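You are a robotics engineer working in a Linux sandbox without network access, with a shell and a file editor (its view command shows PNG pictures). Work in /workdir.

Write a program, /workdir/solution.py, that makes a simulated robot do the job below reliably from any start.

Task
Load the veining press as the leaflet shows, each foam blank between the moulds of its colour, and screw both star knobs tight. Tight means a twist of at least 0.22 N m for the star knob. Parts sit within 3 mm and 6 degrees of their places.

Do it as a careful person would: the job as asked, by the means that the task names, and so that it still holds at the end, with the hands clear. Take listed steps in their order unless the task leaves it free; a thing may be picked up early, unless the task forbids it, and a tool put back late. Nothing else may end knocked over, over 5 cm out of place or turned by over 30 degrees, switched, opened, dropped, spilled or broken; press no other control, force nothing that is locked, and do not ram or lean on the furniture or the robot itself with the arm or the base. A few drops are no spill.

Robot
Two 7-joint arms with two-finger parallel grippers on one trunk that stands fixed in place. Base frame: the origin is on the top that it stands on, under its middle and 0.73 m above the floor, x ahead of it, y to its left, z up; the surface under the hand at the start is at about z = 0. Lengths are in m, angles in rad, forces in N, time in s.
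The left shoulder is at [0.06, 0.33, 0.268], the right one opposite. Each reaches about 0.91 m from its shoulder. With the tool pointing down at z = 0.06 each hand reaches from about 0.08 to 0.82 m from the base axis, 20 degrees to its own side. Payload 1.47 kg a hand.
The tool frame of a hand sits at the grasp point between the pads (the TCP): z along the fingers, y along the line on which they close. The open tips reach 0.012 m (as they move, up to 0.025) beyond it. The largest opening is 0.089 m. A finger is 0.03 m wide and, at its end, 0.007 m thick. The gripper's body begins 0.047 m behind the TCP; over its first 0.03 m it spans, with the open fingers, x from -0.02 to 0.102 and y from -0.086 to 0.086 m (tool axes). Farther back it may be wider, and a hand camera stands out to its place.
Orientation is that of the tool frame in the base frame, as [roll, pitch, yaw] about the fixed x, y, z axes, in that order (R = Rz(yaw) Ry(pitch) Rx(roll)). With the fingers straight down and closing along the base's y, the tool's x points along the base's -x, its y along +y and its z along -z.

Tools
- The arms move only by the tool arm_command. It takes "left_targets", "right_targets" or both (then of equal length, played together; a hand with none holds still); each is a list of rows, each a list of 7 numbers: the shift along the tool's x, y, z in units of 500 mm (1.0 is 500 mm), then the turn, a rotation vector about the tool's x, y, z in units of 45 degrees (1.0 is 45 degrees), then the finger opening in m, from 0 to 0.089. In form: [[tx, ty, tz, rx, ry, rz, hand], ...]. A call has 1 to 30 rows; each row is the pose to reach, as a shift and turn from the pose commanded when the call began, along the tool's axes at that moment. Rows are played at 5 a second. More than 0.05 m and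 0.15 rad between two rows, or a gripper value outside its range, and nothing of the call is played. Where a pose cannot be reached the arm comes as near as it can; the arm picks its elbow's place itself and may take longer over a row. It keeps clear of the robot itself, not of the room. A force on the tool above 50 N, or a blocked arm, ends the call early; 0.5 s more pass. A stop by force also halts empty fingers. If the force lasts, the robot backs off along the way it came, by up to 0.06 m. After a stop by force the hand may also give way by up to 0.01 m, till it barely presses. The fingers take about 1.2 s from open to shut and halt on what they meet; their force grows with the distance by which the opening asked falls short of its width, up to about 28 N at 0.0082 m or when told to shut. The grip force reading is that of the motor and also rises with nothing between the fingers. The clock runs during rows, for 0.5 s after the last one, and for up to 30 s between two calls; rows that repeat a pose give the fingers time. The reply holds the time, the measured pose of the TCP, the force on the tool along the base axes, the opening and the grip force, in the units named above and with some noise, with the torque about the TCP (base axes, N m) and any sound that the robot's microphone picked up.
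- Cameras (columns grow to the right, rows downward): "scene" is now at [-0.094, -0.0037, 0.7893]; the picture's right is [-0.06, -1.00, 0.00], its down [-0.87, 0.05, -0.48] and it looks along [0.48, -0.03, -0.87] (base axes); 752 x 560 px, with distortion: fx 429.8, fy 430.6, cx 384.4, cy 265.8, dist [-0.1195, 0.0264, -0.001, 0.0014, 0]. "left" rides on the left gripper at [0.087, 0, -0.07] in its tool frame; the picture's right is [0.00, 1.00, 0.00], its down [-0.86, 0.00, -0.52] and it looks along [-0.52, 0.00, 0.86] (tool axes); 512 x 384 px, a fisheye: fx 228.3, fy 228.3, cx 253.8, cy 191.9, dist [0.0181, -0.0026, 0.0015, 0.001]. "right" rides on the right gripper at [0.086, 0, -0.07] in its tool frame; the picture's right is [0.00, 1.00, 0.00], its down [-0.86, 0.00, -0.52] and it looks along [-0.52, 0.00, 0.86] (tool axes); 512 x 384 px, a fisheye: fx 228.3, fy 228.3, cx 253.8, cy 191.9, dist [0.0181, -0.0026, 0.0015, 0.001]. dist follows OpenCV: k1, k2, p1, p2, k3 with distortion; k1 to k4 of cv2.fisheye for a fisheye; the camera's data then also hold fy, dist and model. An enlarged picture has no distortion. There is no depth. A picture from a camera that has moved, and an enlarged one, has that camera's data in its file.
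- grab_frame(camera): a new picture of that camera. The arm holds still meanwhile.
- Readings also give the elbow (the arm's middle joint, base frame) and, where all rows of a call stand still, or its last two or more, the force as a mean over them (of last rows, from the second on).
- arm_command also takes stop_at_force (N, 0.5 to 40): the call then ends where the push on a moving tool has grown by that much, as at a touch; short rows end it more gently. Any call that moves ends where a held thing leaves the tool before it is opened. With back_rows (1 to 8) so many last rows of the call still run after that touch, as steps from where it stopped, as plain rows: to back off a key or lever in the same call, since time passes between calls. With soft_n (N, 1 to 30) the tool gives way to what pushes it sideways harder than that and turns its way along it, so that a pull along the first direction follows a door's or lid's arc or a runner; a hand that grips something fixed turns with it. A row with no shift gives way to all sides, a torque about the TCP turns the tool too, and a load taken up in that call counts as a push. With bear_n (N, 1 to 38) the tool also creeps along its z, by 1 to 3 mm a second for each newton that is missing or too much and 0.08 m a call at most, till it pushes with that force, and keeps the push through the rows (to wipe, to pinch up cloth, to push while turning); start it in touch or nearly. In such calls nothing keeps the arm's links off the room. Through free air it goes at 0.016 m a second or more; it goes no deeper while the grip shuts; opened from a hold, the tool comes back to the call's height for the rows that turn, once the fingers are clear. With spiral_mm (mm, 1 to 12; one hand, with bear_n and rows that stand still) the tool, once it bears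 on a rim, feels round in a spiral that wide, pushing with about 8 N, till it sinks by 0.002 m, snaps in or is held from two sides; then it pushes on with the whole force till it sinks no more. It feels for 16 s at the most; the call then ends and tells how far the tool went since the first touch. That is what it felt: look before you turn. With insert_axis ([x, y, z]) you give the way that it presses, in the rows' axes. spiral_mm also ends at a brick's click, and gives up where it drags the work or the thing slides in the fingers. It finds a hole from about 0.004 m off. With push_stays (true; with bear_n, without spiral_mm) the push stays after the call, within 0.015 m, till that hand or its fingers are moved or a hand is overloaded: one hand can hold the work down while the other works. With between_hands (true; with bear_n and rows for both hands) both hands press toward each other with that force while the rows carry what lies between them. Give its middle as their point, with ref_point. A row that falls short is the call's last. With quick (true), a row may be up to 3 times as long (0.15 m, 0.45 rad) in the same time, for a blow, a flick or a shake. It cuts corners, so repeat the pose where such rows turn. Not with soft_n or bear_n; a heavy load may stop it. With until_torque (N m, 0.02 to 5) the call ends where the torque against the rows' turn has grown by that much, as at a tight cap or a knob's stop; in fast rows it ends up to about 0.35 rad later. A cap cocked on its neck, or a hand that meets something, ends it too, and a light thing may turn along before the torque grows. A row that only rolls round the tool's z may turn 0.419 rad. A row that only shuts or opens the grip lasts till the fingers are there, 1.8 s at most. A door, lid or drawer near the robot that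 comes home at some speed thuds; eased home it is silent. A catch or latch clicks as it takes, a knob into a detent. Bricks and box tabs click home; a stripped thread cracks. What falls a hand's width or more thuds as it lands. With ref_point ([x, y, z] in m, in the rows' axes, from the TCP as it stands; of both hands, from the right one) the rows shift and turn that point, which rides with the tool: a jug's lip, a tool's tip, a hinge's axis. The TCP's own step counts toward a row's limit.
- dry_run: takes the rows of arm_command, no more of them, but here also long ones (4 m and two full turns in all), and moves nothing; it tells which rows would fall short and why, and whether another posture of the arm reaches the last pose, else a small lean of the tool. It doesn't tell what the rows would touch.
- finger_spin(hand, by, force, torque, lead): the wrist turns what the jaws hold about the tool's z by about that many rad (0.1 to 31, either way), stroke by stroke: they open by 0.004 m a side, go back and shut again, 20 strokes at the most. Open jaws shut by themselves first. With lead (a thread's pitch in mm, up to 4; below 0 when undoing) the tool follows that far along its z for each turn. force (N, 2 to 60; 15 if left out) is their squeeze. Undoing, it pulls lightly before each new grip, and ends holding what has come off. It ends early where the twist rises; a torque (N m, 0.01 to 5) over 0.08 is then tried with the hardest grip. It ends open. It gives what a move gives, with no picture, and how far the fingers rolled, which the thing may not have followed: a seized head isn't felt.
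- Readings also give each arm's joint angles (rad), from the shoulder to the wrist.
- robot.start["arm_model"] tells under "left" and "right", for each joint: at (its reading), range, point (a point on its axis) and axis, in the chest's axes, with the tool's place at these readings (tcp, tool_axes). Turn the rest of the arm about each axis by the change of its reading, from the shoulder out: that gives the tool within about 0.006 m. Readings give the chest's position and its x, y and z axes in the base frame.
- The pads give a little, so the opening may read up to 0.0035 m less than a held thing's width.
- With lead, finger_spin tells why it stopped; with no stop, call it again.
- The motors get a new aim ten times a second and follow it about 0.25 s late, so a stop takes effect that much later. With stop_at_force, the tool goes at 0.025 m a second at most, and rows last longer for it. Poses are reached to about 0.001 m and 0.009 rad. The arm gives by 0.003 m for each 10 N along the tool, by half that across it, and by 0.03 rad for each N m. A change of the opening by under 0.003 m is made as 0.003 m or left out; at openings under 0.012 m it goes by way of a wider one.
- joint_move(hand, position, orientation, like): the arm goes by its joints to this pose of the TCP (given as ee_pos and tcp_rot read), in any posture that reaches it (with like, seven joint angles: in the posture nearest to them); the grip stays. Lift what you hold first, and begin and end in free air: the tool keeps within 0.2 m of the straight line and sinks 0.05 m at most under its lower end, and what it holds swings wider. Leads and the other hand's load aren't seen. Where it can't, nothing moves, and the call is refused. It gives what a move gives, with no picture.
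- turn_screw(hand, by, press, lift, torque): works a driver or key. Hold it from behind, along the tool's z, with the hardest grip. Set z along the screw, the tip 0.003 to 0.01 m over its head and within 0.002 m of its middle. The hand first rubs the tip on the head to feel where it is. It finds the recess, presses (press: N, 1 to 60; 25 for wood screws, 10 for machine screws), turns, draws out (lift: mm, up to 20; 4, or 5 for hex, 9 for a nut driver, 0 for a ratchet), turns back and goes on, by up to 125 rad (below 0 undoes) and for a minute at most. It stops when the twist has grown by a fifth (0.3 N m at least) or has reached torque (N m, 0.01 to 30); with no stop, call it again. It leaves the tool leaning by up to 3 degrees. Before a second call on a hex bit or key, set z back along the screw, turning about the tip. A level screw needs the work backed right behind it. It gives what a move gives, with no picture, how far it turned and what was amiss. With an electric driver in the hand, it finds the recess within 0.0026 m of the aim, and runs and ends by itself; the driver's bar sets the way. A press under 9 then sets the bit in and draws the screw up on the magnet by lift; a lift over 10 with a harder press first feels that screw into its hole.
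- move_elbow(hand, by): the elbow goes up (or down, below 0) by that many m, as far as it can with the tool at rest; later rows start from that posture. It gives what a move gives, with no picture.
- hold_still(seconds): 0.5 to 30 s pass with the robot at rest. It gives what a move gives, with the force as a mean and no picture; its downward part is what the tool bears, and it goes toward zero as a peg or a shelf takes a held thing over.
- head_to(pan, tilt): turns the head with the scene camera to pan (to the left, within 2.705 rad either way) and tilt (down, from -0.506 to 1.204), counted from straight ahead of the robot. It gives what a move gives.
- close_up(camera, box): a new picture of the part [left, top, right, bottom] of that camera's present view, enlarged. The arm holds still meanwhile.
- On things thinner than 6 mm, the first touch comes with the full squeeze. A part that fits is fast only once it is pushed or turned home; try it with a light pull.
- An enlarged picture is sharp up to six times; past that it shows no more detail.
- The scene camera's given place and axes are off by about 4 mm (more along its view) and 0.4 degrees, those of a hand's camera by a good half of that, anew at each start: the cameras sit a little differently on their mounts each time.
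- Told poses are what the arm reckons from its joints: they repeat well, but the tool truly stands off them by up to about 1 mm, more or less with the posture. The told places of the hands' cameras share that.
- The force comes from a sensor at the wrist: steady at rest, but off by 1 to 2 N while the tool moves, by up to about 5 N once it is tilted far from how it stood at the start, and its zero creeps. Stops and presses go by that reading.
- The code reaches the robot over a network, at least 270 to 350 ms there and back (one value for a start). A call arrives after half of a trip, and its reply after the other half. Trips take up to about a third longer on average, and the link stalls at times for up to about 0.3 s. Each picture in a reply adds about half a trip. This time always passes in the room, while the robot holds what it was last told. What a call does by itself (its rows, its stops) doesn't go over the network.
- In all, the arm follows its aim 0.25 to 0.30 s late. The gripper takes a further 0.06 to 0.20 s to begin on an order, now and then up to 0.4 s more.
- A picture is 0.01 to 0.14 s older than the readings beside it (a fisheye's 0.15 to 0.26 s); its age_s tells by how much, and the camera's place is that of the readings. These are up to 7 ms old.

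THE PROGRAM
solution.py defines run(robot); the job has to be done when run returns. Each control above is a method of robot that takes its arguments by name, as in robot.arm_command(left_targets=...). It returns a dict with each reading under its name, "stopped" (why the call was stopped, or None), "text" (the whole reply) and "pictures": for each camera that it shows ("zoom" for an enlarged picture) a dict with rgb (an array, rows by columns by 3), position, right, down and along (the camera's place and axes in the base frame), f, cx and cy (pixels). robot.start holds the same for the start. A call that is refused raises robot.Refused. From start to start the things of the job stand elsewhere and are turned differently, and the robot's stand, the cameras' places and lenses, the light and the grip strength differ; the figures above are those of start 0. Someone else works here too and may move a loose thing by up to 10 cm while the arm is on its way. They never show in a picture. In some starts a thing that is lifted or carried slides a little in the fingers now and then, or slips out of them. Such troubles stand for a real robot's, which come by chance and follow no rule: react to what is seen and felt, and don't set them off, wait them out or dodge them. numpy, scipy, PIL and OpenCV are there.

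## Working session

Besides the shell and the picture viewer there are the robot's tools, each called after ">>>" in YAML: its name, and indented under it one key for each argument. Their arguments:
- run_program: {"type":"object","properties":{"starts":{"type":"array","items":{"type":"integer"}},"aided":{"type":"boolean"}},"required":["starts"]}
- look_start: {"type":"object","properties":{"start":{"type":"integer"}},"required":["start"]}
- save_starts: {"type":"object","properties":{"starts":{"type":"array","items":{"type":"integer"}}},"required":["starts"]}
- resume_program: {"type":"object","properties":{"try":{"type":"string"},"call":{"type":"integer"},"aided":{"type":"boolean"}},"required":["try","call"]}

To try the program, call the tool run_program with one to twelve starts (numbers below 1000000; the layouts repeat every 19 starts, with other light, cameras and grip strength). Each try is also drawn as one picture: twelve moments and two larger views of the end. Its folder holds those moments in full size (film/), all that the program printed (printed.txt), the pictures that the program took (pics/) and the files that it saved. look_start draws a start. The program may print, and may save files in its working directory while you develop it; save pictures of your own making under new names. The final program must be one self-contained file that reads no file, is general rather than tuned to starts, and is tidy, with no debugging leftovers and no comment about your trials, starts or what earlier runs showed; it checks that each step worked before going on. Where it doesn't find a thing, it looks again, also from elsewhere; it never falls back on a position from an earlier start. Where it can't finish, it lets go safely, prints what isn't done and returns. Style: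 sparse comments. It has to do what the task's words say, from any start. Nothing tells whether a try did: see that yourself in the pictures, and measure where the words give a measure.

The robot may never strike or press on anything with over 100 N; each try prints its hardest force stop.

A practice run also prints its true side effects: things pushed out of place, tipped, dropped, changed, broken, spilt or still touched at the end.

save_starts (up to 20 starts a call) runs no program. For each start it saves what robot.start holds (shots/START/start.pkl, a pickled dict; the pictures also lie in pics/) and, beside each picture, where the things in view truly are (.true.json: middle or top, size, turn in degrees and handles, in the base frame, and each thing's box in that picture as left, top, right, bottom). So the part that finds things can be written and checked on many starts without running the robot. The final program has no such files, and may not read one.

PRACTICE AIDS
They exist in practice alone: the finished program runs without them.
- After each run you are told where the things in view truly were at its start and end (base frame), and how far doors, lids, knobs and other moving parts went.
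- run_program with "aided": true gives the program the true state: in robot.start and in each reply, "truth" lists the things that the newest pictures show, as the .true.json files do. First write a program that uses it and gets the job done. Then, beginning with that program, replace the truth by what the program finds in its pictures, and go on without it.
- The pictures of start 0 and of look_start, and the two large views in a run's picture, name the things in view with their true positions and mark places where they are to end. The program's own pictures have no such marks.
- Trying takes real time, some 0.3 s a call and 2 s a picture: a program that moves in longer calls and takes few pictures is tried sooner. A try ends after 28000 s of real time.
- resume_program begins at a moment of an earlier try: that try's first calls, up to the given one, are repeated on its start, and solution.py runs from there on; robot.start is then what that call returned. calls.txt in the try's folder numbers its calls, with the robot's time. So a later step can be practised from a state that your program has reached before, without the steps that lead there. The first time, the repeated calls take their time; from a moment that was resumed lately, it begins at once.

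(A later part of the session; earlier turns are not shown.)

```bash
cd /workdir && cat src/d_rig.py
```

```text
# ---------------------------------------------------------------- what is where

PARTS = ['lower leaf mould', 'lower petal mould', 'upper leaf mould', 'upper petal mould', 'bar', 'knob', 'washer',
         'leaf blank', 'petal blank', 'sleeve']
BOARD_TOP, STUD_TOP, THREAD_END = 0.006, 0.079, 0.055
STUD_POINTS = MM * np.array([(0, y, z) for y in STUDS for z in range(35, 80, 4)])
TABLE = Solid(box_points((-1, 1), (-1, 1), (-0.1, 0), 2))


def level(T):
    return pose(T[:3, 3], turn(2, yaw_of(T)))


def on_board(T):
    return pose((*T[:2, 3], BOARD_TOP), turn(2, yaw_of(T)))


def righted(shape, T):
    """The same pose, the right way up where the part has no top, and with a level y axis as far as it can."""
    if shape.flip and T[2, 2] < -0.01:
        T = lying(shape, carry(T, shape.middle), T[:3, :3] @ turn(0, math.pi))
    if not shape.period and T[2, 2] < 0.995:
        T = T @ pose(R=turn(2, math.atan2(T[2, 1], T[2, 0])))
    return T


class Rig:
    """The robot and what it knows of the table."""

    def __init__(self, robot):
        self.robot, self.state = robot, dict(robot.start)
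        self.casts = {name: np.zeros(2) for name in ('scene', 'left', 'right')}
        self.scene_correction = np.eye(4)
        self.arms = {name: Arm(self, name) for name in ('left', 'right')}
        self.board = self.base = None
        self.loose, self.phantoms, self.seated, self.last_seen = [], [], {}, {}
        self.surveyed = False

    def call(self, name, **arguments):
        try:
            reply = getattr(self.robot, name)(**arguments)
        except self.robot.Refused as refusal:
            raise Declined(f'{name} was refused: {refusal}')
        self.state.update(reply)
        return reply

    def close_up(self, camera, lens, uv, half):
        size = np.array(lens['rgb'].shape[1::-1])
        half = half * min(1, (size / 2 / half).min())
        uv = np.clip(uv, half, size - half)
        box = np.concatenate([uv - half, uv + half]).round().astype(int).tolist()
        return self.call('close_up', camera=camera, box=box)['pictures']['zoom']

    def scene(self, point, radius):
        lens = self.robot.start['pictures']['scene']
        view = Shot(lens)
        ray = (view.project(np.asarray(point)) - view.centre) / view.f
        uv = view.centre + view.f * ray * (1 + lens['dist'][0] * min(ray @ ray, 1))
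        half = radius / view.pixel(np.asarray(point)) * np.array([1, view.size[1] / view.size[0]])
        return Shot(self.close_up('scene', lens, uv, half), self.scene_correction, self.casts['scene'])

    @property
    def walls(self):
        """The room that the arms may use; a narrow one until the board is found."""
        x, y = self.board.T[:2, 3] if self.board else (0.32, 0.1)
        return np.array([-1, y - 0.595, 0]), np.array([x + 0.36, 1.2, 2])

    @property
    def zone(self):
        x, y = self.board.T[:2, 3]
        return np.array([0.06, y - 0.58]), np.array([x + 0.3, y + 0.56])

    @property
    def holders(self):
        return Thing(HOLDERS, self.board.T)

    def in_press(self):
        return [Thing(t.shape, self.base.T @ t.T) for t in self.seated.values()]

    def things(self):
        return ([self.base] if self.base else []) + self.in_press() + self.loose

    def obstacles(self, but=None):
        return [s for t in self.things() + [self.holders] if t is not but for s in t.shadows()] if self.board else []

    def blockers(self, but=None):
        return [s for t in self.things() if t is not but for s in t.solids()]

    def floors(self, point, margin=0.0, but=None):
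        """The heights of the tops under a point, or within a margin of it."""
        solids = self.board.solids() + self.holders.solids()[:STANDS] + self.blockers(but)
        return [0.0] + [s.top for s in solids if (s.planes @ (*point[:2], s.top - MM, 1)).max() < margin]

    def ground(self, point):
        return BOARD_TOP * (abs(carry(inverse(self.board.T), point)[:2]) < self.board.shape.size[:2] / 2).all()

    def nearer_arm(self, point):
        return self.arms['left' if point[1] > self.board.T[1, 3] - 0.05 else 'right']

    def park(self, arm):
        y = self.board.T[1, 3] if self.board else 0.1
        place = np.array([0.37, y - arm.side * 0.42, 0.3])
        if norm(arm.tool[:3, 3] - place) > 0.03:
            arm.travel(downward(place, math.pi - arm.side * 0.3))
        arm.parked = arm.joints

    def view_from(self, arm, point, height, turned=None):
        """Brings the hand's camera over a point; with turned, from that much farther round."""
        self.park(arm.other)
        poses = [downward((*point[:2], height), k * math.pi / 6) @ pose((0.03 - 0.3 * height, 0, 0)) for k in range(12)]
        like = turn(2, turned or 0) @ arm.tool[:3, :3]
        costs = [arm.posture(T)[1] + (3 if turned else 0.3) * norm(spin_of(T[:3, :3] @ like.T)) for T in poses]
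        arm.travel(poses[int(np.argmin(costs))])

    def missing(self, name):
        held = [arm.held for arm in self.arms.values() if arm.held]
        return SHAPES[name].count - sum(t.shape.name == name for t in self.loose + held + list(self.seated.values()))

    def enter(self, thing):
        """Enters a missing part in the list, unless it is known that it cannot lie there."""
        shape, middle = thing.shape, thing.middle
        foot = middle - (standing(shape, thing.T[:3, :3]) - 0.004) * UP
        sunk = clearance(foot[None], self.base.solids()[:1]) < -MM
        taken = any(norm(t.middle - middle) < 0.014 and abs(t.middle - middle)[2] < 0.011
                    and not t.shape.radius > 0.1 > shape.radius for t in self.things())
        ruled_out = any(t.shape is shape and norm(t.middle - middle) < 0.02 for t in self.phantoms)
        if self.missing(shape.name) > 0 and not (sunk or taken or ruled_out):
            self.loose.append(Thing(shape, righted(shape, thing.T)))

    def forget(self, thing):
        self.loose.remove(thing)
        self.last_seen[thing.shape.name] = thing.middle

    def reconsider(self, shape):
        """Allows again for the places where a part was looked for in vain."""
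        self.phantoms = [t for t in self.phantoms if t.shape is not shape]

    def gather(self, shots, names=PARTS):
        """Adds the missing parts that lie in the open in these pictures."""
        for name in names:
            if self.missing(name) > 0:
                taken = self.blockers() + self.holders.solids()[-1:]
                found = [(*f, shot) for shot in shots for f in detect(shot, SHAPES[name], self.zone, taken)]
                for merit, thing, shot in sorted(found, key=lambda f: -f[0]):
                    self.settle(shot, thing, merit)
                    self.enter(thing)

    def scrutinize(self, shot, shape, seed, but=None):
        """The best pose of a part near a place, however it may have fallen, and its merit."""
        low, middle, high = (shot.ground(shot.project(seed), z) for z in (0.01, 0.04, 0.08))
        tops = [top for point in (low, middle) for top in self.floors(point, 0.004, but) if top < 0.07]
        if shape.period < 4 and norm(carry(self.base.T, STUD_POINTS) - high).min() < shape.radius + 0.01:
            tops += [BOARD_TOP + THREAD_END, BOARD_TOP + STUD_TOP]
        floors = [0.004]
        for top in sorted(tops):
            floors += [top] * int(top > floors[-1] + 0.009)
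        return examine(shot, shape, seed, floors, self.blockers(but), True)

    def comb(self, shots, name):
        """Searches these pictures for a missing part that may have fallen over, or on to something."""
        self.gather(shots, [name])
        shape, leaflet = SHAPES[name], self.holders.solids()[-1]
        for shot in shots:
            places = seeds(shot, shape, self.zone, self.blockers(), 0.009, 0.4)
            places = (p for p in places if not leaflet.hides(shot.eye, p[None])[0])
            for seed in itertools.islice(places, 3 if shape.radius > 0.024 else 8):
                if self.missing(name) <= 0:
                    return
                merit, T = self.scrutinize(shot, shape, seed)
                if merit > 0.8:
                    self.enter(Thing(shape, T))

    def find_board(self):
        shape = SHAPES['board']
        for radius in (0.62, 0.8, 0.55):
            shot = self.scene((0.35, 0, 0), radius)
            guesses = [pose((0.35, 0, 0), turn(2, a)) for a in np.arange(-8, 9) * 0.04]
            fits = [refine([shot], shape, T, [0.05, 0.05, 1e-4, 1e-4, 1e-4, 0.1], 0.016)
                    for _, T in search(shot, shape, guesses, 0.22)]
            T, found, _ = max(fits, key=lambda f: f[1])
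            if found > 0.4:
                self.board = Thing(shape, level(T))
                self.casts['scene'] = self.casts['scene'] + colour_cast(shot, shape, T)
                return
        raise Trouble('the board is not in sight')

    def overview(self):
        """Pictures of the whole table from the head, with the arms out of the way."""
        for arm in self.arms.values():
            self.park(arm)
        if not self.board:
            self.find_board()
        return [self.scene(carry(self.board.T, (-0.055, y, 0)), 0.27) for y in (0, 0.31, -0.33)]

    def match_press(self, shot, near, span, most):
        """Poses of the loaded base that suit a picture, within a span and an angle of a pose, with their merits."""
        press = assembly(self.seated.values())
        turned = [near @ pose(R=turn(2, a)) for a in np.arange(-most, most, 0.035)]
        fits = [refine([shot], press, T, [0.006, 0.006, 0.002, 0.005, 0.005, 0.05], 6 * MM)
                for _, T in search(shot, press, turned, span)]
        return [(found * share, T) for T, found, share in fits]

    def find_base(self, shot):
        """Finds the base, with all that it holds, in a picture from the head."""
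        last, best = self.base.T if self.base else self.board.T @ pose((-0.04, 0, BOARD_TOP)), (0, None)
        step, n = (0.04, 3) if self.seated else (0.08, 2)
        for by in sorted(step * box_points((-n, n), (-n, n), (0, 0), 1), key=norm):
            if self.seated:
                best = max(best, *self.match_press(shot, shifted(last, by), 0.026, 0.9), key=first)
            else:
                best = max(best, examine(shot, SHAPES['base'], last[:3, 3] + by + 0.034 * UP, [BOARD_TOP]), key=first)
            if best[0] > 0.8:
                break
        if best[0] < 0.55:
            raise Moved('the press base is not in sight')
        self.base = Thing(SHAPES['base'], on_board(best[1]))

    def relocate_base(self):
        """Follows the base where it has moved; it is left where it was as long as something hides it."""
        known = self.base
        with suppress(Moved):
            self.find_base(self.overview()[0])
        if norm(self.base.points - known.points).max() < 0.005:
            self.base = known

    def hunt(self, names, thorough=False):
        """Looks for missing parts with the hands' cameras, place by place, until all are found."""
        places = [(x, y) for x in (-0.11, 0.06) for y in (0.34, -0.36, 0.11, -0.13)]
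        lost = [name for name in names if self.missing(name) > 0]
        side = 1 if lost and ('mould' in lost[0] or 'blank' in lost[0]) else -1
        for x, y in sorted(places, key=lambda p: (p[1] * side < 0, abs(p[1]) < 0.2)):
            if not any(self.missing(name) > 0 for name in names):
                return
            point = carry(self.board.T, (x, y, 0))
            arm = self.nearer_arm(point)
            try:
                self.view_from(arm, point, 0.22)
            except Trouble:
                continue
            shots = [arm.look(point, 0.17)]
            self.gather(shots, names)
            for name in names * thorough:
                self.comb(shots, name)

    def calibrate(self, arm):
        """Finds how the hand's camera truly sits, from views of the base."""
        shape, views = SHAPES['base'], []
        self.park(arm.other)
        for x, y, z, yaw in ((-0.07, 0.02, 0.2, 3.14), (0.0, -0.03, 0.135, 1.7), (-0.035, 0.0, 0.135, 3.14),
                             (0.0, 0.03, 0.135, 4.6), (0.02, 0.0, 0.16, 5.8)):
            try:
                arm.travel(downward(carry(self.base.T, (x, y * arm.side, z)), yaw * arm.side))
            except Trouble:
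                continue
            shot = arm.look(self.base.middle - 0.02 * UP, 0.135)
            merit, T = track(shot, self.base, 0.025)
            if not merit:
                raise Trouble('the press base has moved')
            self.base.T = on_board(T)
            self.casts[arm.name] = self.casts[arm.name] + 0.6 * colour_cast(shot, shape, T)
            trace = Trace(shot, shape, T, 0.7 * MM)
            gaps, strength = trace.match(T, 1.0)
            views.append((arm.tool, trace, trace.uv + trace.normals * gaps[:, None], np.sqrt(trace.weight * strength)))
        if len(views) < 3:
            raise Trouble('too few views of the press base')

        def mounted(x):
            return arm.mount @ pose(x[:3], spin(x[3:6])) @ inverse(arm.mount)

        def errors(x):
            base, out = self.base.T @ pose((*x[6:8], 0), turn(2, x[8])), [x[:3] / 0.003, x[3:6] / 0.003]
            for tool, trace, seen, weight in views:
                trace.shot.camera = tool @ mounted(x) @ inverse(tool) @ trace.shot.told
                out.append(((trace.shot.project(carry(base, trace.points)) - seen) * trace.normals).sum(1) * weight)
            return np.concatenate(out)

        fit = least_squares(errors, np.zeros(9), loss='soft_l1', x_scale=MM)
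        if np.percentile(abs(fit.fun), 90) > 2 or norm(fit.x[:3]) > 0.012:
            raise Trouble('the views of the press base disagree')
        arm.correction = mounted(fit.x)
        self.base.T = self.base.T @ pose((*fit.x[6:8], 0), turn(2, fit.x[8]))
        return fit

    def survey(self):
        self.board = self.base = None
        self.loose, self.scene_correction = [], np.eye(4)
        shots = self.overview()
        self.find_base(shots[0])
        self.gather(shots)
        ends = {arm: (arm.tool, arm.look(carry(self.board.T, (0, -0.33 * arm.side, 0)), 0.22))
                for arm in self.arms.values()}
        seen = self.base.T.copy()
        for arm in (self.arms['right'], self.arms['left']):
            self.calibrate(arm)
            tool, shot = ends[arm]
            shot.camera = tool @ arm.correction @ inverse(tool) @ shot.told
        shift = self.base.T[:3, 3] - seen[:3, 3]
        if norm(shift) < 0.02:
            self.scene_correction = pose(shift)
            for thing in self.loose + [self.board]:
                thing.T = shifted(thing.T, shift)
        T, found, _ = refine([shot for _, shot in ends.values()], self.board.shape, self.board.T,
                             [0.02, 0.02, 1e-4, 1e-4, 1e-4, 0.03], 0.014, self.blockers())
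        if found > 0.5:
            self.board.T = level(T)
        self.hunt(PARTS)
        self.surveyed = True

    def recover(self, name):
        """Searches for a part: where it was last, then from the head, then from the hands."""
        if name in self.last_seen:
            point = self.last_seen.pop(name) * (1, 1, 0)
            arm = self.nearer_arm(point)
            with suppress(Trouble):
                self.view_from(arm, point, 0.18)
                self.comb([arm.look(point, 0.13)], name)
        if self.missing(name) > 0:
            self.comb(self.overview(), name)
        self.hunt([name], True)

    def settle(self, shot, thing, merit):
        """Sets a part flat on what lies under it; returns whether the picture bears that out."""
        sunk = max(self.ground(p) - p[2] for p in thing.points[::4])
        if 0 < sunk < 0.005:
            thing.T = shifted(thing.T, shot.ground(shot.project(thing.middle), thing.middle[2] + sunk) - thing.middle)
        shape, middle, R = thing.shape, thing.middle, thing.T[:3, :3]
        k = abs(R[2]).argmax()
        tilt = np.cross(R[:, k] * np.sign(R[2, k]), UP)
        if norm(tilt) > (0.2 if shape.radius < 0.1 else 0.015):
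            return False
        R = spin(tilt * (1 + norm(tilt) ** 2 / 6)) @ R
        height, others = standing(shape, R), self.blockers(thing)
        for floor in sorted(set(self.floors(middle, 0.012, thing)), reverse=True):
            place, off = shot.ground(shot.project(middle), floor + height), abs(middle[2] - height - floor)
            under = max(top for top in self.floors(place, but=thing) if top < floor + 0.012)
            if off < 0.012 and abs(under - floor) < MM:
                T, found, _ = refine([shot], shape, lying(shape, place, R), [0.003, 0.003, 1e-4, 1e-4, 1e-4, 0.05],
                                     1.5 * MM, others)
                if found > min(merit - 0.04, 0.8 if off < 0.0045 else 0.93):
                    thing.T = T
                    return True
        return False

    def unmoved(self, shot, thing):
        """Whether a part that was measured from two sides still lies so."""
        slack = [0.0007] * 3 + [0.02] * 3
        return thing.views > 1 and refine([shot], thing.shape, thing.T, slack, 1.5 * MM, self.blockers(thing))[1] > 0.75

    def cross_view(self, arm, thing, shot, merit):
        """Measures a part that leans from a second side; returns the merit of its pose."""
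        shape = thing.shape
        with suppress(Trouble):
            self.view_from(arm, thing.middle, 0.15, 2.0)
            shots = [shot, arm.look(thing.middle, shape.radius + 0.02)]
            poses = [thing.T, self.scrutinize(shots[1], shape, thing.middle, thing)[1]]
            both, T = triangulate(shots, shape, poses, self.blockers(thing))
            if both > merit - 0.15:
                thing.T, thing.views = righted(shape, T), 2
            return max(both, merit - 0.15)
        return merit

    def inspect(self, arm, target):
        """Measures a part and its neighbours from close by; returns whether it is still there."""
        shape = target.shape
        wide = arm.look(target.middle, max(0.115, shape.radius + 0.03))
        gone = []
        for thing in self.loose:
            near = norm(thing.middle - target.middle) < 0.07 + shape.radius + thing.shape.radius
            others = self.blockers(thing)
            if near and Trace(wide, thing.shape, thing.T, MM, others).share > 0.7 and not self.unmoved(wide, thing):
                merit, T = track(wide, thing, others=others)
                if merit:
                    thing.T, thing.views = righted(thing.shape, T), min(thing.views, 1)
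                    self.settle(wide, thing, merit)
                elif thing is not target:
                    gone.append(thing)
        self.loose = [t for t in self.loose if t not in gone]
        self.gather([wide])
        self.loose += [t for t in gone if self.missing(t.shape.name) > 0]
        close = wide if shape.radius > 0.1 else arm.look(target.middle, shape.radius + 0.014)
        if self.unmoved(close, target):
            return True
        merit, T = track(close, target, 0.008, self.blockers(target))
        if merit < 0.9:
            merit, T = max((merit, T), self.scrutinize(close, shape, target.middle, target), key=first)
        if merit > 0.7:
            target.T, target.views = righted(shape, T), 1
            if not self.settle(close, target, merit) and shape.radius < 0.1:
                merit = self.cross_view(arm, target, close, merit)
        if merit <= 0.7:
            self.forget(target)
            self.gather([wide], [shape.name])
            self.phantoms.append(target)
        return merit > 0.7

    def visit(self, thing, arm=None):
        """Goes to inspect a part."""
        arm = arm or self.nearer_arm(thing.middle)
        thing.views = max(thing.views, 1)
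        self.view_from(arm, thing.middle, 0.15 if thing.shape.radius < 0.1 else 0.19)
        if not self.inspect(arm, thing):
            raise Trouble(f'the {thing.shape.name} is not where it was')

    def measure_base(self, arm, point=None, radius=0.055):
        """Measures the base past what lies on it and what the hand holds; returns the pictures."""
        shots = [arm.look(self.base.middle - 0.02 * UP, 0.135)]
        if point is not None:
            shots.append(arm.look(point, radius))
        for shot in shots if arm.held else ():
            shot.blockers += Thing(arm.held.shape, arm.tool @ arm.held.T).solids()
        shape, known = self.base.shape, self.base.T

        def fit(T):
            others = [s for t in self.seated.values() for s in Thing(t.shape, T @ t.T).solids()]
            others += [s for t in self.loose for s in t.solids()]
            T, found, share = refine(shots, shape, T, [0.004, 0.004, 0.001, 0.002, 0.002, 0.04], 3 * MM, others, evenly=True)
            return found * (share > 0.12) - 0.05 * (norm((T - known)[:3, 3]) > 0.002), level(T)

        best = fit(known)
        if best[0] < 0.8:
            best = max([best] + [fit(on_board(shifted(known, p))) for p in lift(circle(0.004, n=6), 0)], key=first)
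        if best[0] < 0.72:
            best = max([best] + [fit(T) for _, T in self.match_press(shots[0], known, 0.03, 0.25)], key=first)
        if best[0] < 0.72:
            best = max([best] + [fit(best[1] @ pose((0, y, 0))) for y in np.linspace(-0.028, 0.028, 15)], key=first)
        if best[0] < 0.55:
            raise Moved('the press base is not where it was')
        self.base.T = best[1]
        return shots
```

```bash
cd /workdir && sed -n 60,334p src/a_shapes.py
```

```text
def spin_of(R):
    return Rotation.from_matrix(R).as_rotvec()


def partway(A, B, share):
    return pose(A[:3, 3] + share * (B - A)[:3, 3], spin(share * spin_of(B[:3, :3] @ A[:3, :3].T)) @ A[:3, :3])


def wrap(angle, period=2 * math.pi):
    return (angle + period / 2) % period - period / 2


def yaw_of(T):
    return math.atan2(T[1, 0], T[0, 0])


def norm(v):
    return np.linalg.norm(v, axis=-1)


def first(items):
    return items[0]


def rectangle(a, b, x=0.0, y=0.0):
    return np.array([(a, b), (-a, b), (-a, -b), (a, -b)], float) + (x, y)


def circle(r, x=0.0, y=0.0, n=36):
    a = np.arange(n) * 2 * math.pi / n
    return np.stack([x + r * np.cos(a), y + r * np.sin(a)], 1)


def rounded(a, b, r):
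    arc = circle(r, n=16)[:5]
    corners = rectangle(a - r, b - r)
    return np.concatenate([c + arc @ turn(2, k * math.pi / 2)[:2, :2].T for k, c in enumerate(corners)])


def outline(half_length, half_widths):
    side = np.stack([np.linspace(half_length, -half_length, len(half_widths)), half_widths], 1)
    return np.concatenate([side, side[::-1] * (1, -1)])


def lift(polygon, z):
    return np.column_stack([polygon, np.full(len(polygon), float(z))])


class Solid:
    """A convex body, given by its corners."""

    def __init__(self, corners, planes=None):
        self.corners = np.asarray(corners, float)
        if planes is None:
            planes = np.unique(ConvexHull(self.corners).equations.round(7), axis=0)
        self.planes, self.low, self.high = planes, self.corners.min(0), self.corners.max(0)
        self.top = self.high[2]

    def at(self, T):
        return Solid(carry(T, self.corners), self.planes @ inverse(T))

    def hides(self, eye, points):
        near = self.planes[:, :3] @ eye + self.planes[:, 3] + 0.3 * MM
        far = points @ self.planes[:, :3].T + self.planes[:, 3] + 0.3 * MM
        t = near / np.where(near == far, 1e-12, near - far)
        enter = np.where((near > 0) & (far <= 0), t, 0).max(1)
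        leave = np.where((near <= 0) & (far > 0), t, 1).min(1)
        return (enter < leave) & ~((near > 0) & (far > 0)).any(1)


class Hollow(Solid):
    """A block with a cavity, the inside of which is seen through its mouth."""

    def __init__(self, block, cavity, mouth):
        super().__init__(block.corners, block.planes)
        self.cavity, self.mouth = cavity, mouth

    def at(self, T):
        return Hollow(super().at(T), self.cavity.at(T), self.mouth.at(T))

    def hides(self, eye, points):
        inside = (points @ self.cavity.planes[:, :3].T + self.cavity.planes[:, 3]).max(1) < 3 * MM
        return super().hides(eye, points) & ~(inside & self.mouth.hides(eye, points))


# ---------------------------------------------------------------- the parts

# log(red / green), log(blue / green)
COLOURS = {
    'board': (0.07, 0.03), 'white': (0.03, -0.07), 'wood': (0.24, -0.37), 'brass': (0.25, -0.8),
    'blue': (-0.48, 0.47), 'leaf mould': (-0.38, -0.29), 'petal mould': (0.44, 0.12),
    'leaf print': (-0.37, -0.68), 'petal print': (0.85, 0.3),
    'leaf blank': (-0.37, -0.78), 'petal blank': (0.52, 0.16),
}
PRINTS = {'leaf': outline(23, [0.2, 5.2, 9.5, 12.8, 15.05, 15.05, 11.5, 3.05]),
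          'petal': outline(23, [7, 14.6, 17.1, 16.55, 14.25, 11, 7.25, 3.05])}
BLANKS = {'leaf': outline(22.4, [0.3, 5, 9.15, 12.3, 14.48, 14.48, 11.08, 2.84]),
          'petal': outline(22.4, [6.86, 14.2, 16.5, 16, 13.7, 10.6, 6.9, 2.8])}
CAVITIES = {'leaf': outline(23.9, [0.8, 5.9, 10.4, 13.8, 16, 15.9, 12.2, 3.4]),
            'petal': outline(23.9, [7.3, 15.3, 18, 17.5, 15.2, 11.9, 7.9, 3.5])}
POCKETS = {'leaf': 37, 'petal': -37}
STUDS = (95, -95)


class Shape:
    """A part's edges, solids and colours, with the origin under its middle."""

    def __init__(self, name, count=1, period=2 * math.pi, grain=0.7, step=2.5, flip=False):
        self.name, self.count, self.period, self.flip = name, count, period, flip
        self.grain, self.step = grain * MM, step
        self.rows, self.solids, self.paints, self.core = [], [], [], None
        self.rests = [np.eye(3)] + [turn(1, math.pi)] * flip

    def edge(self, a, b, face, other, crease):
        """An edge between two faces; crease is its weight where both are in view."""
        n = max(1, round(norm(b - a) / self.step))
        for k in range(n):
            self.rows.append([*(a + (b - a) * (k + 0.5) / n) * MM, *(b - a) / norm(b - a), *face, *other, crease])

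    def rim(self, polygon, z, up, side, crease):
        points = lift(polygon, z)
        for a, b in zip(points, np.roll(points, -1, 0)):
            if norm(b - a) > 0.65:
                out = np.cross(b - a, UP) / norm(b - a)
                self.edge(a, b, up * UP, side * out if side else up * UP, crease)
        return self

    def solid(self, polygon, low, high):
        self.solids.append(Solid(np.concatenate([lift(polygon, low), lift(polygon, high)]) * MM))
        return self

    def sides(self, polygon, low, high):
        along = np.roll(polygon, -1, 0) - polygon
        out = lift(along[:, ::-1] * (1, -1) / norm(along)[:, None], 0)
        for k, p in enumerate(polygon):
            self.edge(np.append(p, low), np.append(p, high), out[k - 1], out[k], 0)
        return self

    def prism(self, polygon, low, high, crease=0.4):
        self.rim(polygon, high, 1, 1, crease).rim(polygon, low, -1, 1, crease)
        return self.sides(polygon, low, high).solid(polygon, low, high)

    def hole(self, polygon, z, up=1):
        return self.rim(polygon, z, up, -1, 1)

    def cavity(self, polygon, low, high):
        mouth, cavity = (self.solid(polygon, *span).solids.pop() for span in ((high - 0.2, high + 0.8), (low, high)))
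        self.solids.append(Hollow(self.solids.pop(), cavity, mouth))
        return self.hole(polygon, high)

    def paint(self, colour, polygon, z):
        self.paints.append((colour, lift(polygon, z) * MM))
        return self

    def rest(self, *turns):
        """Adds other ways in which the part can lie, those nearest to upright first."""
        self.rests += turns
        return self

    def done(self):
        rows = np.array(self.rows)
        self.points, self.tangents, self.faces, self.others = np.split(rows[:, :12], 4, 1)
        self.creases = rows[:, 12]
        self.corners = np.concatenate([s.corners for s in self.solids])
        self.size = np.append(np.ptp(self.corners[:, :2], axis=0), self.corners[:, 2].max())
        self.middle = UP * self.size[2] / 2
        self.radius = norm(self.corners - self.middle).max()
        return self


def draw_parts():
    block = rectangle(29, 24)
    margin = np.concatenate([rectangle(25, 20), rectangle(15, 21), rectangle(26.5, 13)])
    base = Shape('base', grain=1.5, step=3).prism(rectangle(42.45, 117.5), 0.65, 11.1, 0.3)
    base.paint('white', np.concatenate([rectangle(x, y) for x in (20, 35) for y in (72, 90, 110)]), 12)
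    parts, side, over = [base], turn(1, math.pi / 2), turn(1, math.pi)
    sides = [side @ turn(2, k * math.pi / 2) for k in range(4)]
    for kind, y in POCKETS.items():
        inside = np.concatenate([PRINTS[kind] * s for s in (0.35, 0.55, 0.75)])
        base.rim(PRINTS[kind] + (0, y), 12, 1, 0, 1.5).paint(kind + ' print', inside + (0, y), 12)
        base.rim(rectangle(29.68, 24.68, y=y), 16.85, 1, -1, 0.3).rim(rectangle(32.75, 27.75, y=y), 16.85, 1, 1, 0)
        for s in (1, -1):
            base.solid(rectangle(1.5, 27.7, s * 31.2, y), 12, 17).solid(rectangle(32.7, 1.5, 0, y + s * 26.2), 12, 17)
        lower = Shape(f'lower {kind} mould').prism(block, 0.65, 18).cavity(CAVITIES[kind], 11, 18)
        lower.paint(kind + ' mould', margin, 18).paint(kind + ' mould', inside, 18)
        upper = Shape(f'upper {kind} mould').prism(block, 6.3, 18.3, 0).solid(PRINTS[kind], 0, 7)
        upper.rim(PRINTS[kind], 0, -1, 1, 0.4)
        upper.rim(PRINTS[kind], 19, 1, 0, 1.5).paint(kind + ' mould', margin, 19).paint(kind + ' print', inside, 19)
        blank = Shape(f'{kind} blank', flip=True).prism(BLANKS[kind], 0, 2, 0.2).paint(kind + ' blank', inside, 2)
        upper.core, blank.core = (lift(0.55 * PRINTS[kind], z) * MM for z in (19, 2))
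        parts += [lower.rest(*sides, over), upper.rest(*sides, over), blank]
    for y in STUDS:
        base.sides(circle(4, y=y), 14, 77).solid(circle(4, y=y, n=12), 12, 79).rim(circle(3, y=y, n=16), 79.1, 1, 0, 1)

    sleeve = Shape('sleeve', 2, 0, 0.6, flip=True).prism(circle(9), 0, 32).paint('white', circle(7), 32)
    sleeve.hole(circle(4.55), 32).hole(circle(4.55), 0, -1).rest(side)
    washer = Shape('washer', 2, 0, 0.6, 1.2, flip=True).solid(circle(12), 0, 5).paint('brass', circle(8.5), 5)
    washer.rim(circle(11.57), 5, 1, 0, 1).rim(circle(11.57), 0, -1, 0, 1)
    washer.hole(circle(4.3), 5).hole(circle(4.3), 0, -1)
    bar = Shape('bar', 1, math.pi, 1.4, 4, flip=True).prism(rounded(26, 115, 4), 0, 12, 0.2)
    bar.paint('wood', np.concatenate([rectangle(15, y) for y in range(10, 111, 20)]), 12)
    for y in STUDS:
        bar.hole(circle(4.8, y=y, n=24), 12).hole(circle(4.8, y=y, n=24), 0, -1)
    star = circle(1, n=72) * (17.25 - 2.75 * np.cos(np.arange(72) * math.pi / 6))[:, None]
    knob = Shape('knob', 2, math.pi / 3).rim(star, 20, 1, 1, 0.4).rim(star, 8, -1, 1, 0.4).sides(star, 8, 20)
    knob.hole(circle(4.3), 20).hole(circle(4.3), 0, -1).prism(circle(9), 0, 8).solid(circle(14.5, n=12), 8, 20)
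    for k in range(3):
        knob.solid(star[np.add.outer([6 + 12 * k, 42 + 12 * k], range(-3, 4)).ravel() % 72], 8, 20)
    knob.paint('blue', circle(10), 20).rest(side, over)
    board = Shape('board', 1, math.pi, 4, 15).prism(rectangle(160, 400), 0, 6, 0)
    board.paint('board', np.concatenate([rectangle(x, y) for x in (40, 140) for y in range(140, 400, 30)]), 6)
    return {s.name: s.done() for s in parts + [sleeve, washer, bar, knob, board]}


def draw_holders():
    """The stands, rests and pegs that are fixed on the board, and the leaflet behind it."""
    holders = Shape('holders')
    for x, y in ((-85, 70), (15, -70)):
        holders.prism(rectangle(17, 8.5, x, 190), 6, 16).prism(circle(8, x, -255, 8), 6, 14)
        holders.prism(rectangle(30, 6, 105, y), 6, 16)
    for x in (-85, 15):
        holders.prism(circle(3.5, x, -255, 8), 14, 19).prism(circle(4, x, -190, 8), 6, 18)
    section = ((0.165, 0), (0.315, 0.27), (0.38, 0.27), (0.38, 0))
    holders.solids.append(Solid([(x, y, z) for y in (-0.3, 0.3) for x, z in section]))
    return holders.done()


SHAPES, HOLDERS, STANDS = draw_parts(), draw_holders(), 6


class Thing:
    def __init__(self, shape, T):
        self.shape, self.T = shape, T
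        self.views = 0  # close views that the pose rests on
        self.misses = 0

    @property
    def middle(self):
        return carry(self.T, self.shape.middle)

    @property
    def points(self):
        return carry(self.T, self.shape.points)

    def solids(self):
        return [s.at(self.T) for s in self.shape.solids]

    def shadows(self):
        """The solids with all the room under them: what a hand coming from above has to miss."""
        return [Solid(np.concatenate([s.corners, s.corners - 0.2 * UP])) for s in self.solids()]


def assembly(parts):
    """The shape of the base together with the parts that lie on it, by the long edges that show from above."""
    whole, layers = Shape('base', grain=1.5), [Thing(SHAPES['base'], np.eye(4)), *parts]
    for k, part in enumerate(layers):
        shape, R = part.shape, part.T[:3, :3].T
        rows = np.column_stack([part.points, shape.tangents @ R, shape.faces @ R, shape.others @ R, shape.creases])
        shows = clearances(part.points, [s for t in layers[k + 1:] for s in t.shadows()], 0.01) > 0.001
        whole.rows += list(rows[shows & (shape.radius > 0.03)])
        whole.solids += part.solids()
    return whole.done()


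def clearances(points, solids, most):
    """Each point's distance from the nearest solid, up to most."""
    low, high, gaps = points.min(0) - most, points.max(0) + most, np.full(len(points), most)
    for solid in solids:
        if (solid.high > low).all() and (solid.low < high).all():
            gaps = np.minimum(gaps, (solid.planes[:, :3] @ points.T + solid.planes[:, 3:]).max(0))
    return gaps


def clearance(points, solids, most=0.02):
    return clearances(points, solids, most).min()
```

```bash
cd /workdir && cat devlog.py | cut -c1-220; cat ed.py; cat ev.py | cut -c1-200; cat lg.sh; ls runs | tail -8
```

```text
# ---- development logging
import pickle, time, traceback, functools, base64
np.set_printoptions(precision=2, suppress=True, linewidth=200)
LOG = open('dev.txt', 'w')
REC = []
NOW = [0, 0.0]
def dlog(*a):
    print(f'{NOW[0]:4d} {NOW[1]:6.1f}', *a, file=LOG, flush=True)
def dsc(T): return f'{T[:3,3]*1000} r{spin_of(T[:3,:3])*1000}'
def wrapm(cls, name, after):
    f = getattr(cls, name)
    @functools.wraps(f)
    def g(self, *a, **k):
        r = f(self, *a, **k)
        try: after(self, r, *a, **k)
        except Exception as e: dlog('logerr', name, repr(e))
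        return r
    setattr(cls, name, g)
class Recorder:
    def __init__(s, robot): s.robot = robot; s.start = robot.start; s.Refused = robot.Refused
    def __getattr__(s, name):
        def f(**k):
            NOW[0] += 1
            try: r = getattr(s.robot, name)(**k)
            except s.Refused as e:
                REC.append((name, k, str(e))); dlog('REFUSED', name, e); raise
            NOW[1] = r.get('time_s', NOW[1])
            REC.append((name, k, {**r, 'pictures': {c: {a: b for a, b in p.items() if a != 'rgb'} for c, p in r.get('pictures', {}).items()}}))
            if name != 'close_up':
                for h in ('left', 'right'):
                    if k.get('hand') == h or h + '_targets' in k:
                        o = {a: b for a, b in k.items() if a not in ('hand', 'position', 'orientation', 'like') and 'targets' not in a}
                        dlog('  .', name[:5], h[0], len(k.get(h + '_targets', [])) or '', o or '', np.array(r[h + '_ee_pos']) * 1000, 'q', np.array(r[h + '_joint angles']), 'F', r[h + '_wrist_force'], 'Mz', r[h + '_momen
            return r
        return f
wrapm(Rig, 'gather', lambda s, r, *a, **k: dlog('gather', a[1:] if len(a) > 1 and len(a[1]) < 5 else '', 'missing', [n for n in PARTS if s.missing(n) > 0]))
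wrapm(Rig, 'survey', lambda s, r: [dlog('thing', t.shape.name, dsc(t.T)) for t in [s.board] + s.things()] + [dlog('casts', s.casts, 'scene', s.scene_correction[:3, 3] * 1000)])
wrapm(Rig, 'calibrate', lambda s, r, arm: dlog('calib', arm.name, r.x * 1000, 'med', np.percentile(abs(r.fun), (50, 90)), dsc(s.base.T)))
wrapm(Rig, 'inspect', lambda s, r, arm, t: dlog('inspect', t.shape.name, r, dsc(t.T)))
wrapm(Rig, 'measure_base', lambda s, r, *a, **k: dlog('base', dsc(s.base.T)))
wrapm(Handler, 'pick', lambda s, p, *a, **k: dlog('picked', p.thing.shape.name, p.arm.name, 'cost', round(p.cost, 2), 'lean', round(lean(p.thing.T @ p.grasp.T), 2), 'open', round(p.opening, 4), 'hold', dsc(p.arm.held.T))
wrapm(Handler, 'measure_hold', lambda s, r, arm: dlog('hold', round(r, 2), dsc(inverse(pose(R=DOWN)) @ arm.held.T)))
wrapm(Job, 'view_seat', lambda s, r, arm, seat: dlog('SEAT', seat.name, None if r is None else dsc(inverse(s.seat_pose(seat)) @ r)))
wrapm(Handler, 'shift', lambda s, r, t: dlog('SHIFT', t.shape.name, r))
wrapm(Handler, 'drag', lambda s, r, t: dlog('SHIFT drag', t.shape.name, r))
wrapm(Job, 'nudge', lambda s, r, t, seat: r and t not in s.rig.loose and dlog('SHIFT nudge', t.shape.name, r))
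wrapm(Rig, 'cross_view', lambda s, r, arm, t, shot, m: dlog('cross', t.shape.name, round(m, 2), round(r, 2), dsc(t.T)))
wrapm(Rig, 'scrutinize', lambda s, r, shot, shape, *a: dlog('scrutinize', shape.name, round(r[0], 2), r[1] is not None and dsc(r[1])))
wrapm(Job, 'measure_knob', lambda s, r, arm, seat: dlog('knob', dsc(s.rig.seated[seat].T)))
wrapm(Job, 'tighten', lambda s, r, arm, idle: dlog('TIGHT', r, idle, arm.reading('moment')))
_veins = veins
def veins(*a):
    v = _veins(*a); dlog('veins', round(v, 4)); return v
wrapm(Arm, 'move', lambda s, r, T, **k: dlog('    miss', (s.tool[:3, 3] - T[:3, 3]) * 1000, spin_of(s.tool[:3, :3] @ T[:3, :3].T) * 1000))
STATES = {}
def dump(job):
    r = job.rig; seats = job.seats
    tt = lambda t: (t.shape.name, t.T.copy()) if t else None
    STATES[NOW[0]] = dict(board=tt(r.board), base=tt(r.base), loose=[tt(t) for t in r.loose], seated={seats.index(s): tt(t) for s, t in r.seated.items()},
        casts=dict(r.casts), scene=r.scene_correction, arms={n: (a.correction, a.aim, a.opening, tt(a.held), a.held_width, a.parked) for n, a in r.arms.items()})
def restore(job, st):
    r = job.rig; seats = job.seats
    tt = lambda t: Thing(SHAPES[t[0]], t[1]) if t else None
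    r.board, r.base, r.loose = tt(st['board']), tt(st['base']), [tt(t) for t in st['loose']]
    r.seated = {seats[i]: tt(t) for i, t in st['seated'].items()}
    r.casts, r.scene_correction = st['casts'], st['scene']; r.surveyed = True
    for n, a in r.arms.items():
        a.correction, a.aim, a.opening, h, a.held_width = st['arms'][n][:5]; a.held = tt(h)
        y = r.board.T[1, 3]
        a.parked = st['arms'][n][5] if len(st['arms'][n]) > 5 else a.posture(downward((0.37, y - a.side * 0.42, 0.3), math.pi - a.side * 0.3))[0]
def marked(cls, name):
    f = getattr(cls, name)
    def g(self, *a, **k):
        dump(self); dlog('MARK', name, *[getattr(x, 'name', '') for x in a]); return f(self, *a, **k)
    setattr(cls, name, g)
for _n in ('fill', 'screw', 'regroup'):
    if hasattr(Job, _n): marked(Job, _n)
RESUME = None
_init = Job.__init__
def init(self, robot):
    if RESUME:
        start, st, call = pickle.loads(base64.b64decode(RESUME[min(RESUME, key=lambda k: norm(np.array(k) - np.append(robot.start['left_ee_pos'], robot.start['right_ee_pos'])))]))
        for p in start['pictures'].values(): p['rgb'] = np.zeros(p['rgb'], np.uint8)
        now = robot.start; robot.start = start; NOW[0] = call
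    _init(self, robot)
    if RESUME:
        self.rig.state.update(now); restore(self, st)
    JOBS.append(self)
JOBS = []
Job.__init__ = init
_work = Job.work
def work(self):
    try: _work(self)
    except Trouble: raise
    except Exception: _print(traceback.format_exc()[-1200:]); raise
Job.work = work
_print = print
_run = run
def run(robot):
    global print
    def print(*a, **k):
        if 'file' not in k: dlog('PRINT', *a)
        if 'file' in k or ':' not in a[0] or 'Traceback' in a[0]: _print(*a, **k)
    t0 = time.process_time()
    try: _run(Recorder(robot))
    except Exception:
        print(traceback.format_exc()[-1500:])
    finally:
        if JOBS: dump(JOBS[0])
        pickle.dump((JOBS[0].rig.robot.start, REC), open('rec.pkl', 'wb')); pickle.dump(STATES, open('states.pkl', 'wb'))
        _print('calls', NOW[0], 'time', NOW[1], 'cpu', round(time.process_time() - t0))
def sub(path, pairs):
    path='/workdir/'+path; s=open(path).read()
    for a,b in pairs:
        assert s.count(a)==1,(path,a,s.count(a))
        s=s.replace(a,b)
    open(path,'w').write(s)
def between(path,a,b,new):
    path='/workdir/'+path; s=open(path).read(); assert s.count(a)==1,a
    i=s.index(a); j=s.index(b,i+1) if b else len(s)
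    open(path,'w').write(s[:i]+new+s[j:])
"""ev.py RUN...: compact events for blanks, poses relative to the base"""
from rp import *
import re
for r in sys.argv[1:]:
    b=Book(r); base=b.states[min(b.states)]['base'][1]; out=[]; last=''; on=False; shown=''
    for l in b.lines:
        c=l.split()[0]
        m=re.match(r' *(\d+) +[\d.]+ base \[([^]]*)\] r\[([^]]*)\]',l)
        if m: base=pose(np.array(m[2].split(),float)*MM,spin(np.array(m[3].split(),float)*MM))
        m=re.match(r' *(\d+) +[\d.]+ inspect (\w+) blank True \[([^]]*)\] r\[([^]]*)\]',l)
        if m:
            T=inverse(base)@pose(np.array(m[3].split(),float)*MM,spin(np.array(m[4].split(),float)*MM))
            last='(%.0f,%.0f,%.0f y%.0f t%.0f)'%(*T[:3,3]*1000,np.degrees(yaw_of(T)),np.degrees(np.arccos(min(1,T[2,2]))))
        e=None
        if 'DROP' in l: e='\n  '+c+'DROP'+l.split()[4][0]; on=True; last=''
        elif not on: continue
        elif 'picked' in l:
            m=re.search(r'picked (.*?) (left|right) .*lean (\S+) open (\S+)',l); e=('pick' if 'blank' in m[1] else 'PICK '+m[1])+('L' if float(m[4])>0.0495 else '')+m[3][1:3]
        elif 'missed' in l: e='miss'
        elif 'met something' in l: e='met'
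        elif 'not where' in l: e='gone' if 'base' not in l else 'BASE'
        elif 'not sit' in l: e='notsit'
        elif 'nudge' in l and 'True' in l: e='nudge'
        elif 'drag' in l and 'True' in l: e='drag'
        elif 'SEAT' in l and 'None' not in l: e='seat?'
        elif 'above 50' in l or 'over 50' in l or 'exceed' in l: e='FORCE'
        elif 'cannot be taken' in l: e='cant'
        elif 'nowhere' in l: e='lost'
        elif 'slipped' in l and out and 'DROP' not in out[-1]: e='slip'
        if e:
            if last!=shown and e in('miss','met','nudge','drag','cant') or e.startswith('pick') and 'DROP' not in e and last!=shown: e=last+e; shown=last
            if e in ('drag','nudge') or e.endswith('drag'): e+=c
            if not(out and out[-1]==e=='cant'): out.append(e)
    print(r,' '.join(out))
#!/bin/bash
# lg.sh RUN [from-call to-call [width]]: short log, or the full one in a range of calls (Q=1 keeps joints)
f=/workdir/runs/${1%%_*}_start${1##*_}/dev.txt
if [ -z "$2" ]; then grep 'PRINT\|SHIFT\|TIGHT\|REFUSED' $f | sed 's/  */ /g' | uniq -f2 | cut -c1-130
else awk -v a=$2 -v b=$3 '$1>=a && $1<=b' $f | grep -v ' miss ' | sed 's/stop_at_force/saf/; s/  */ /g; s/stopped in row//' | { [ -z "$Q" ] && sed 's/q \[[^]]*\] //' || cat; } | uniq -f2 | cut -c1-${4:-150}; fi
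027_start74
027_start75
027_start77
027_start78
028_start74
029_start71
030_start71
031_start72
```

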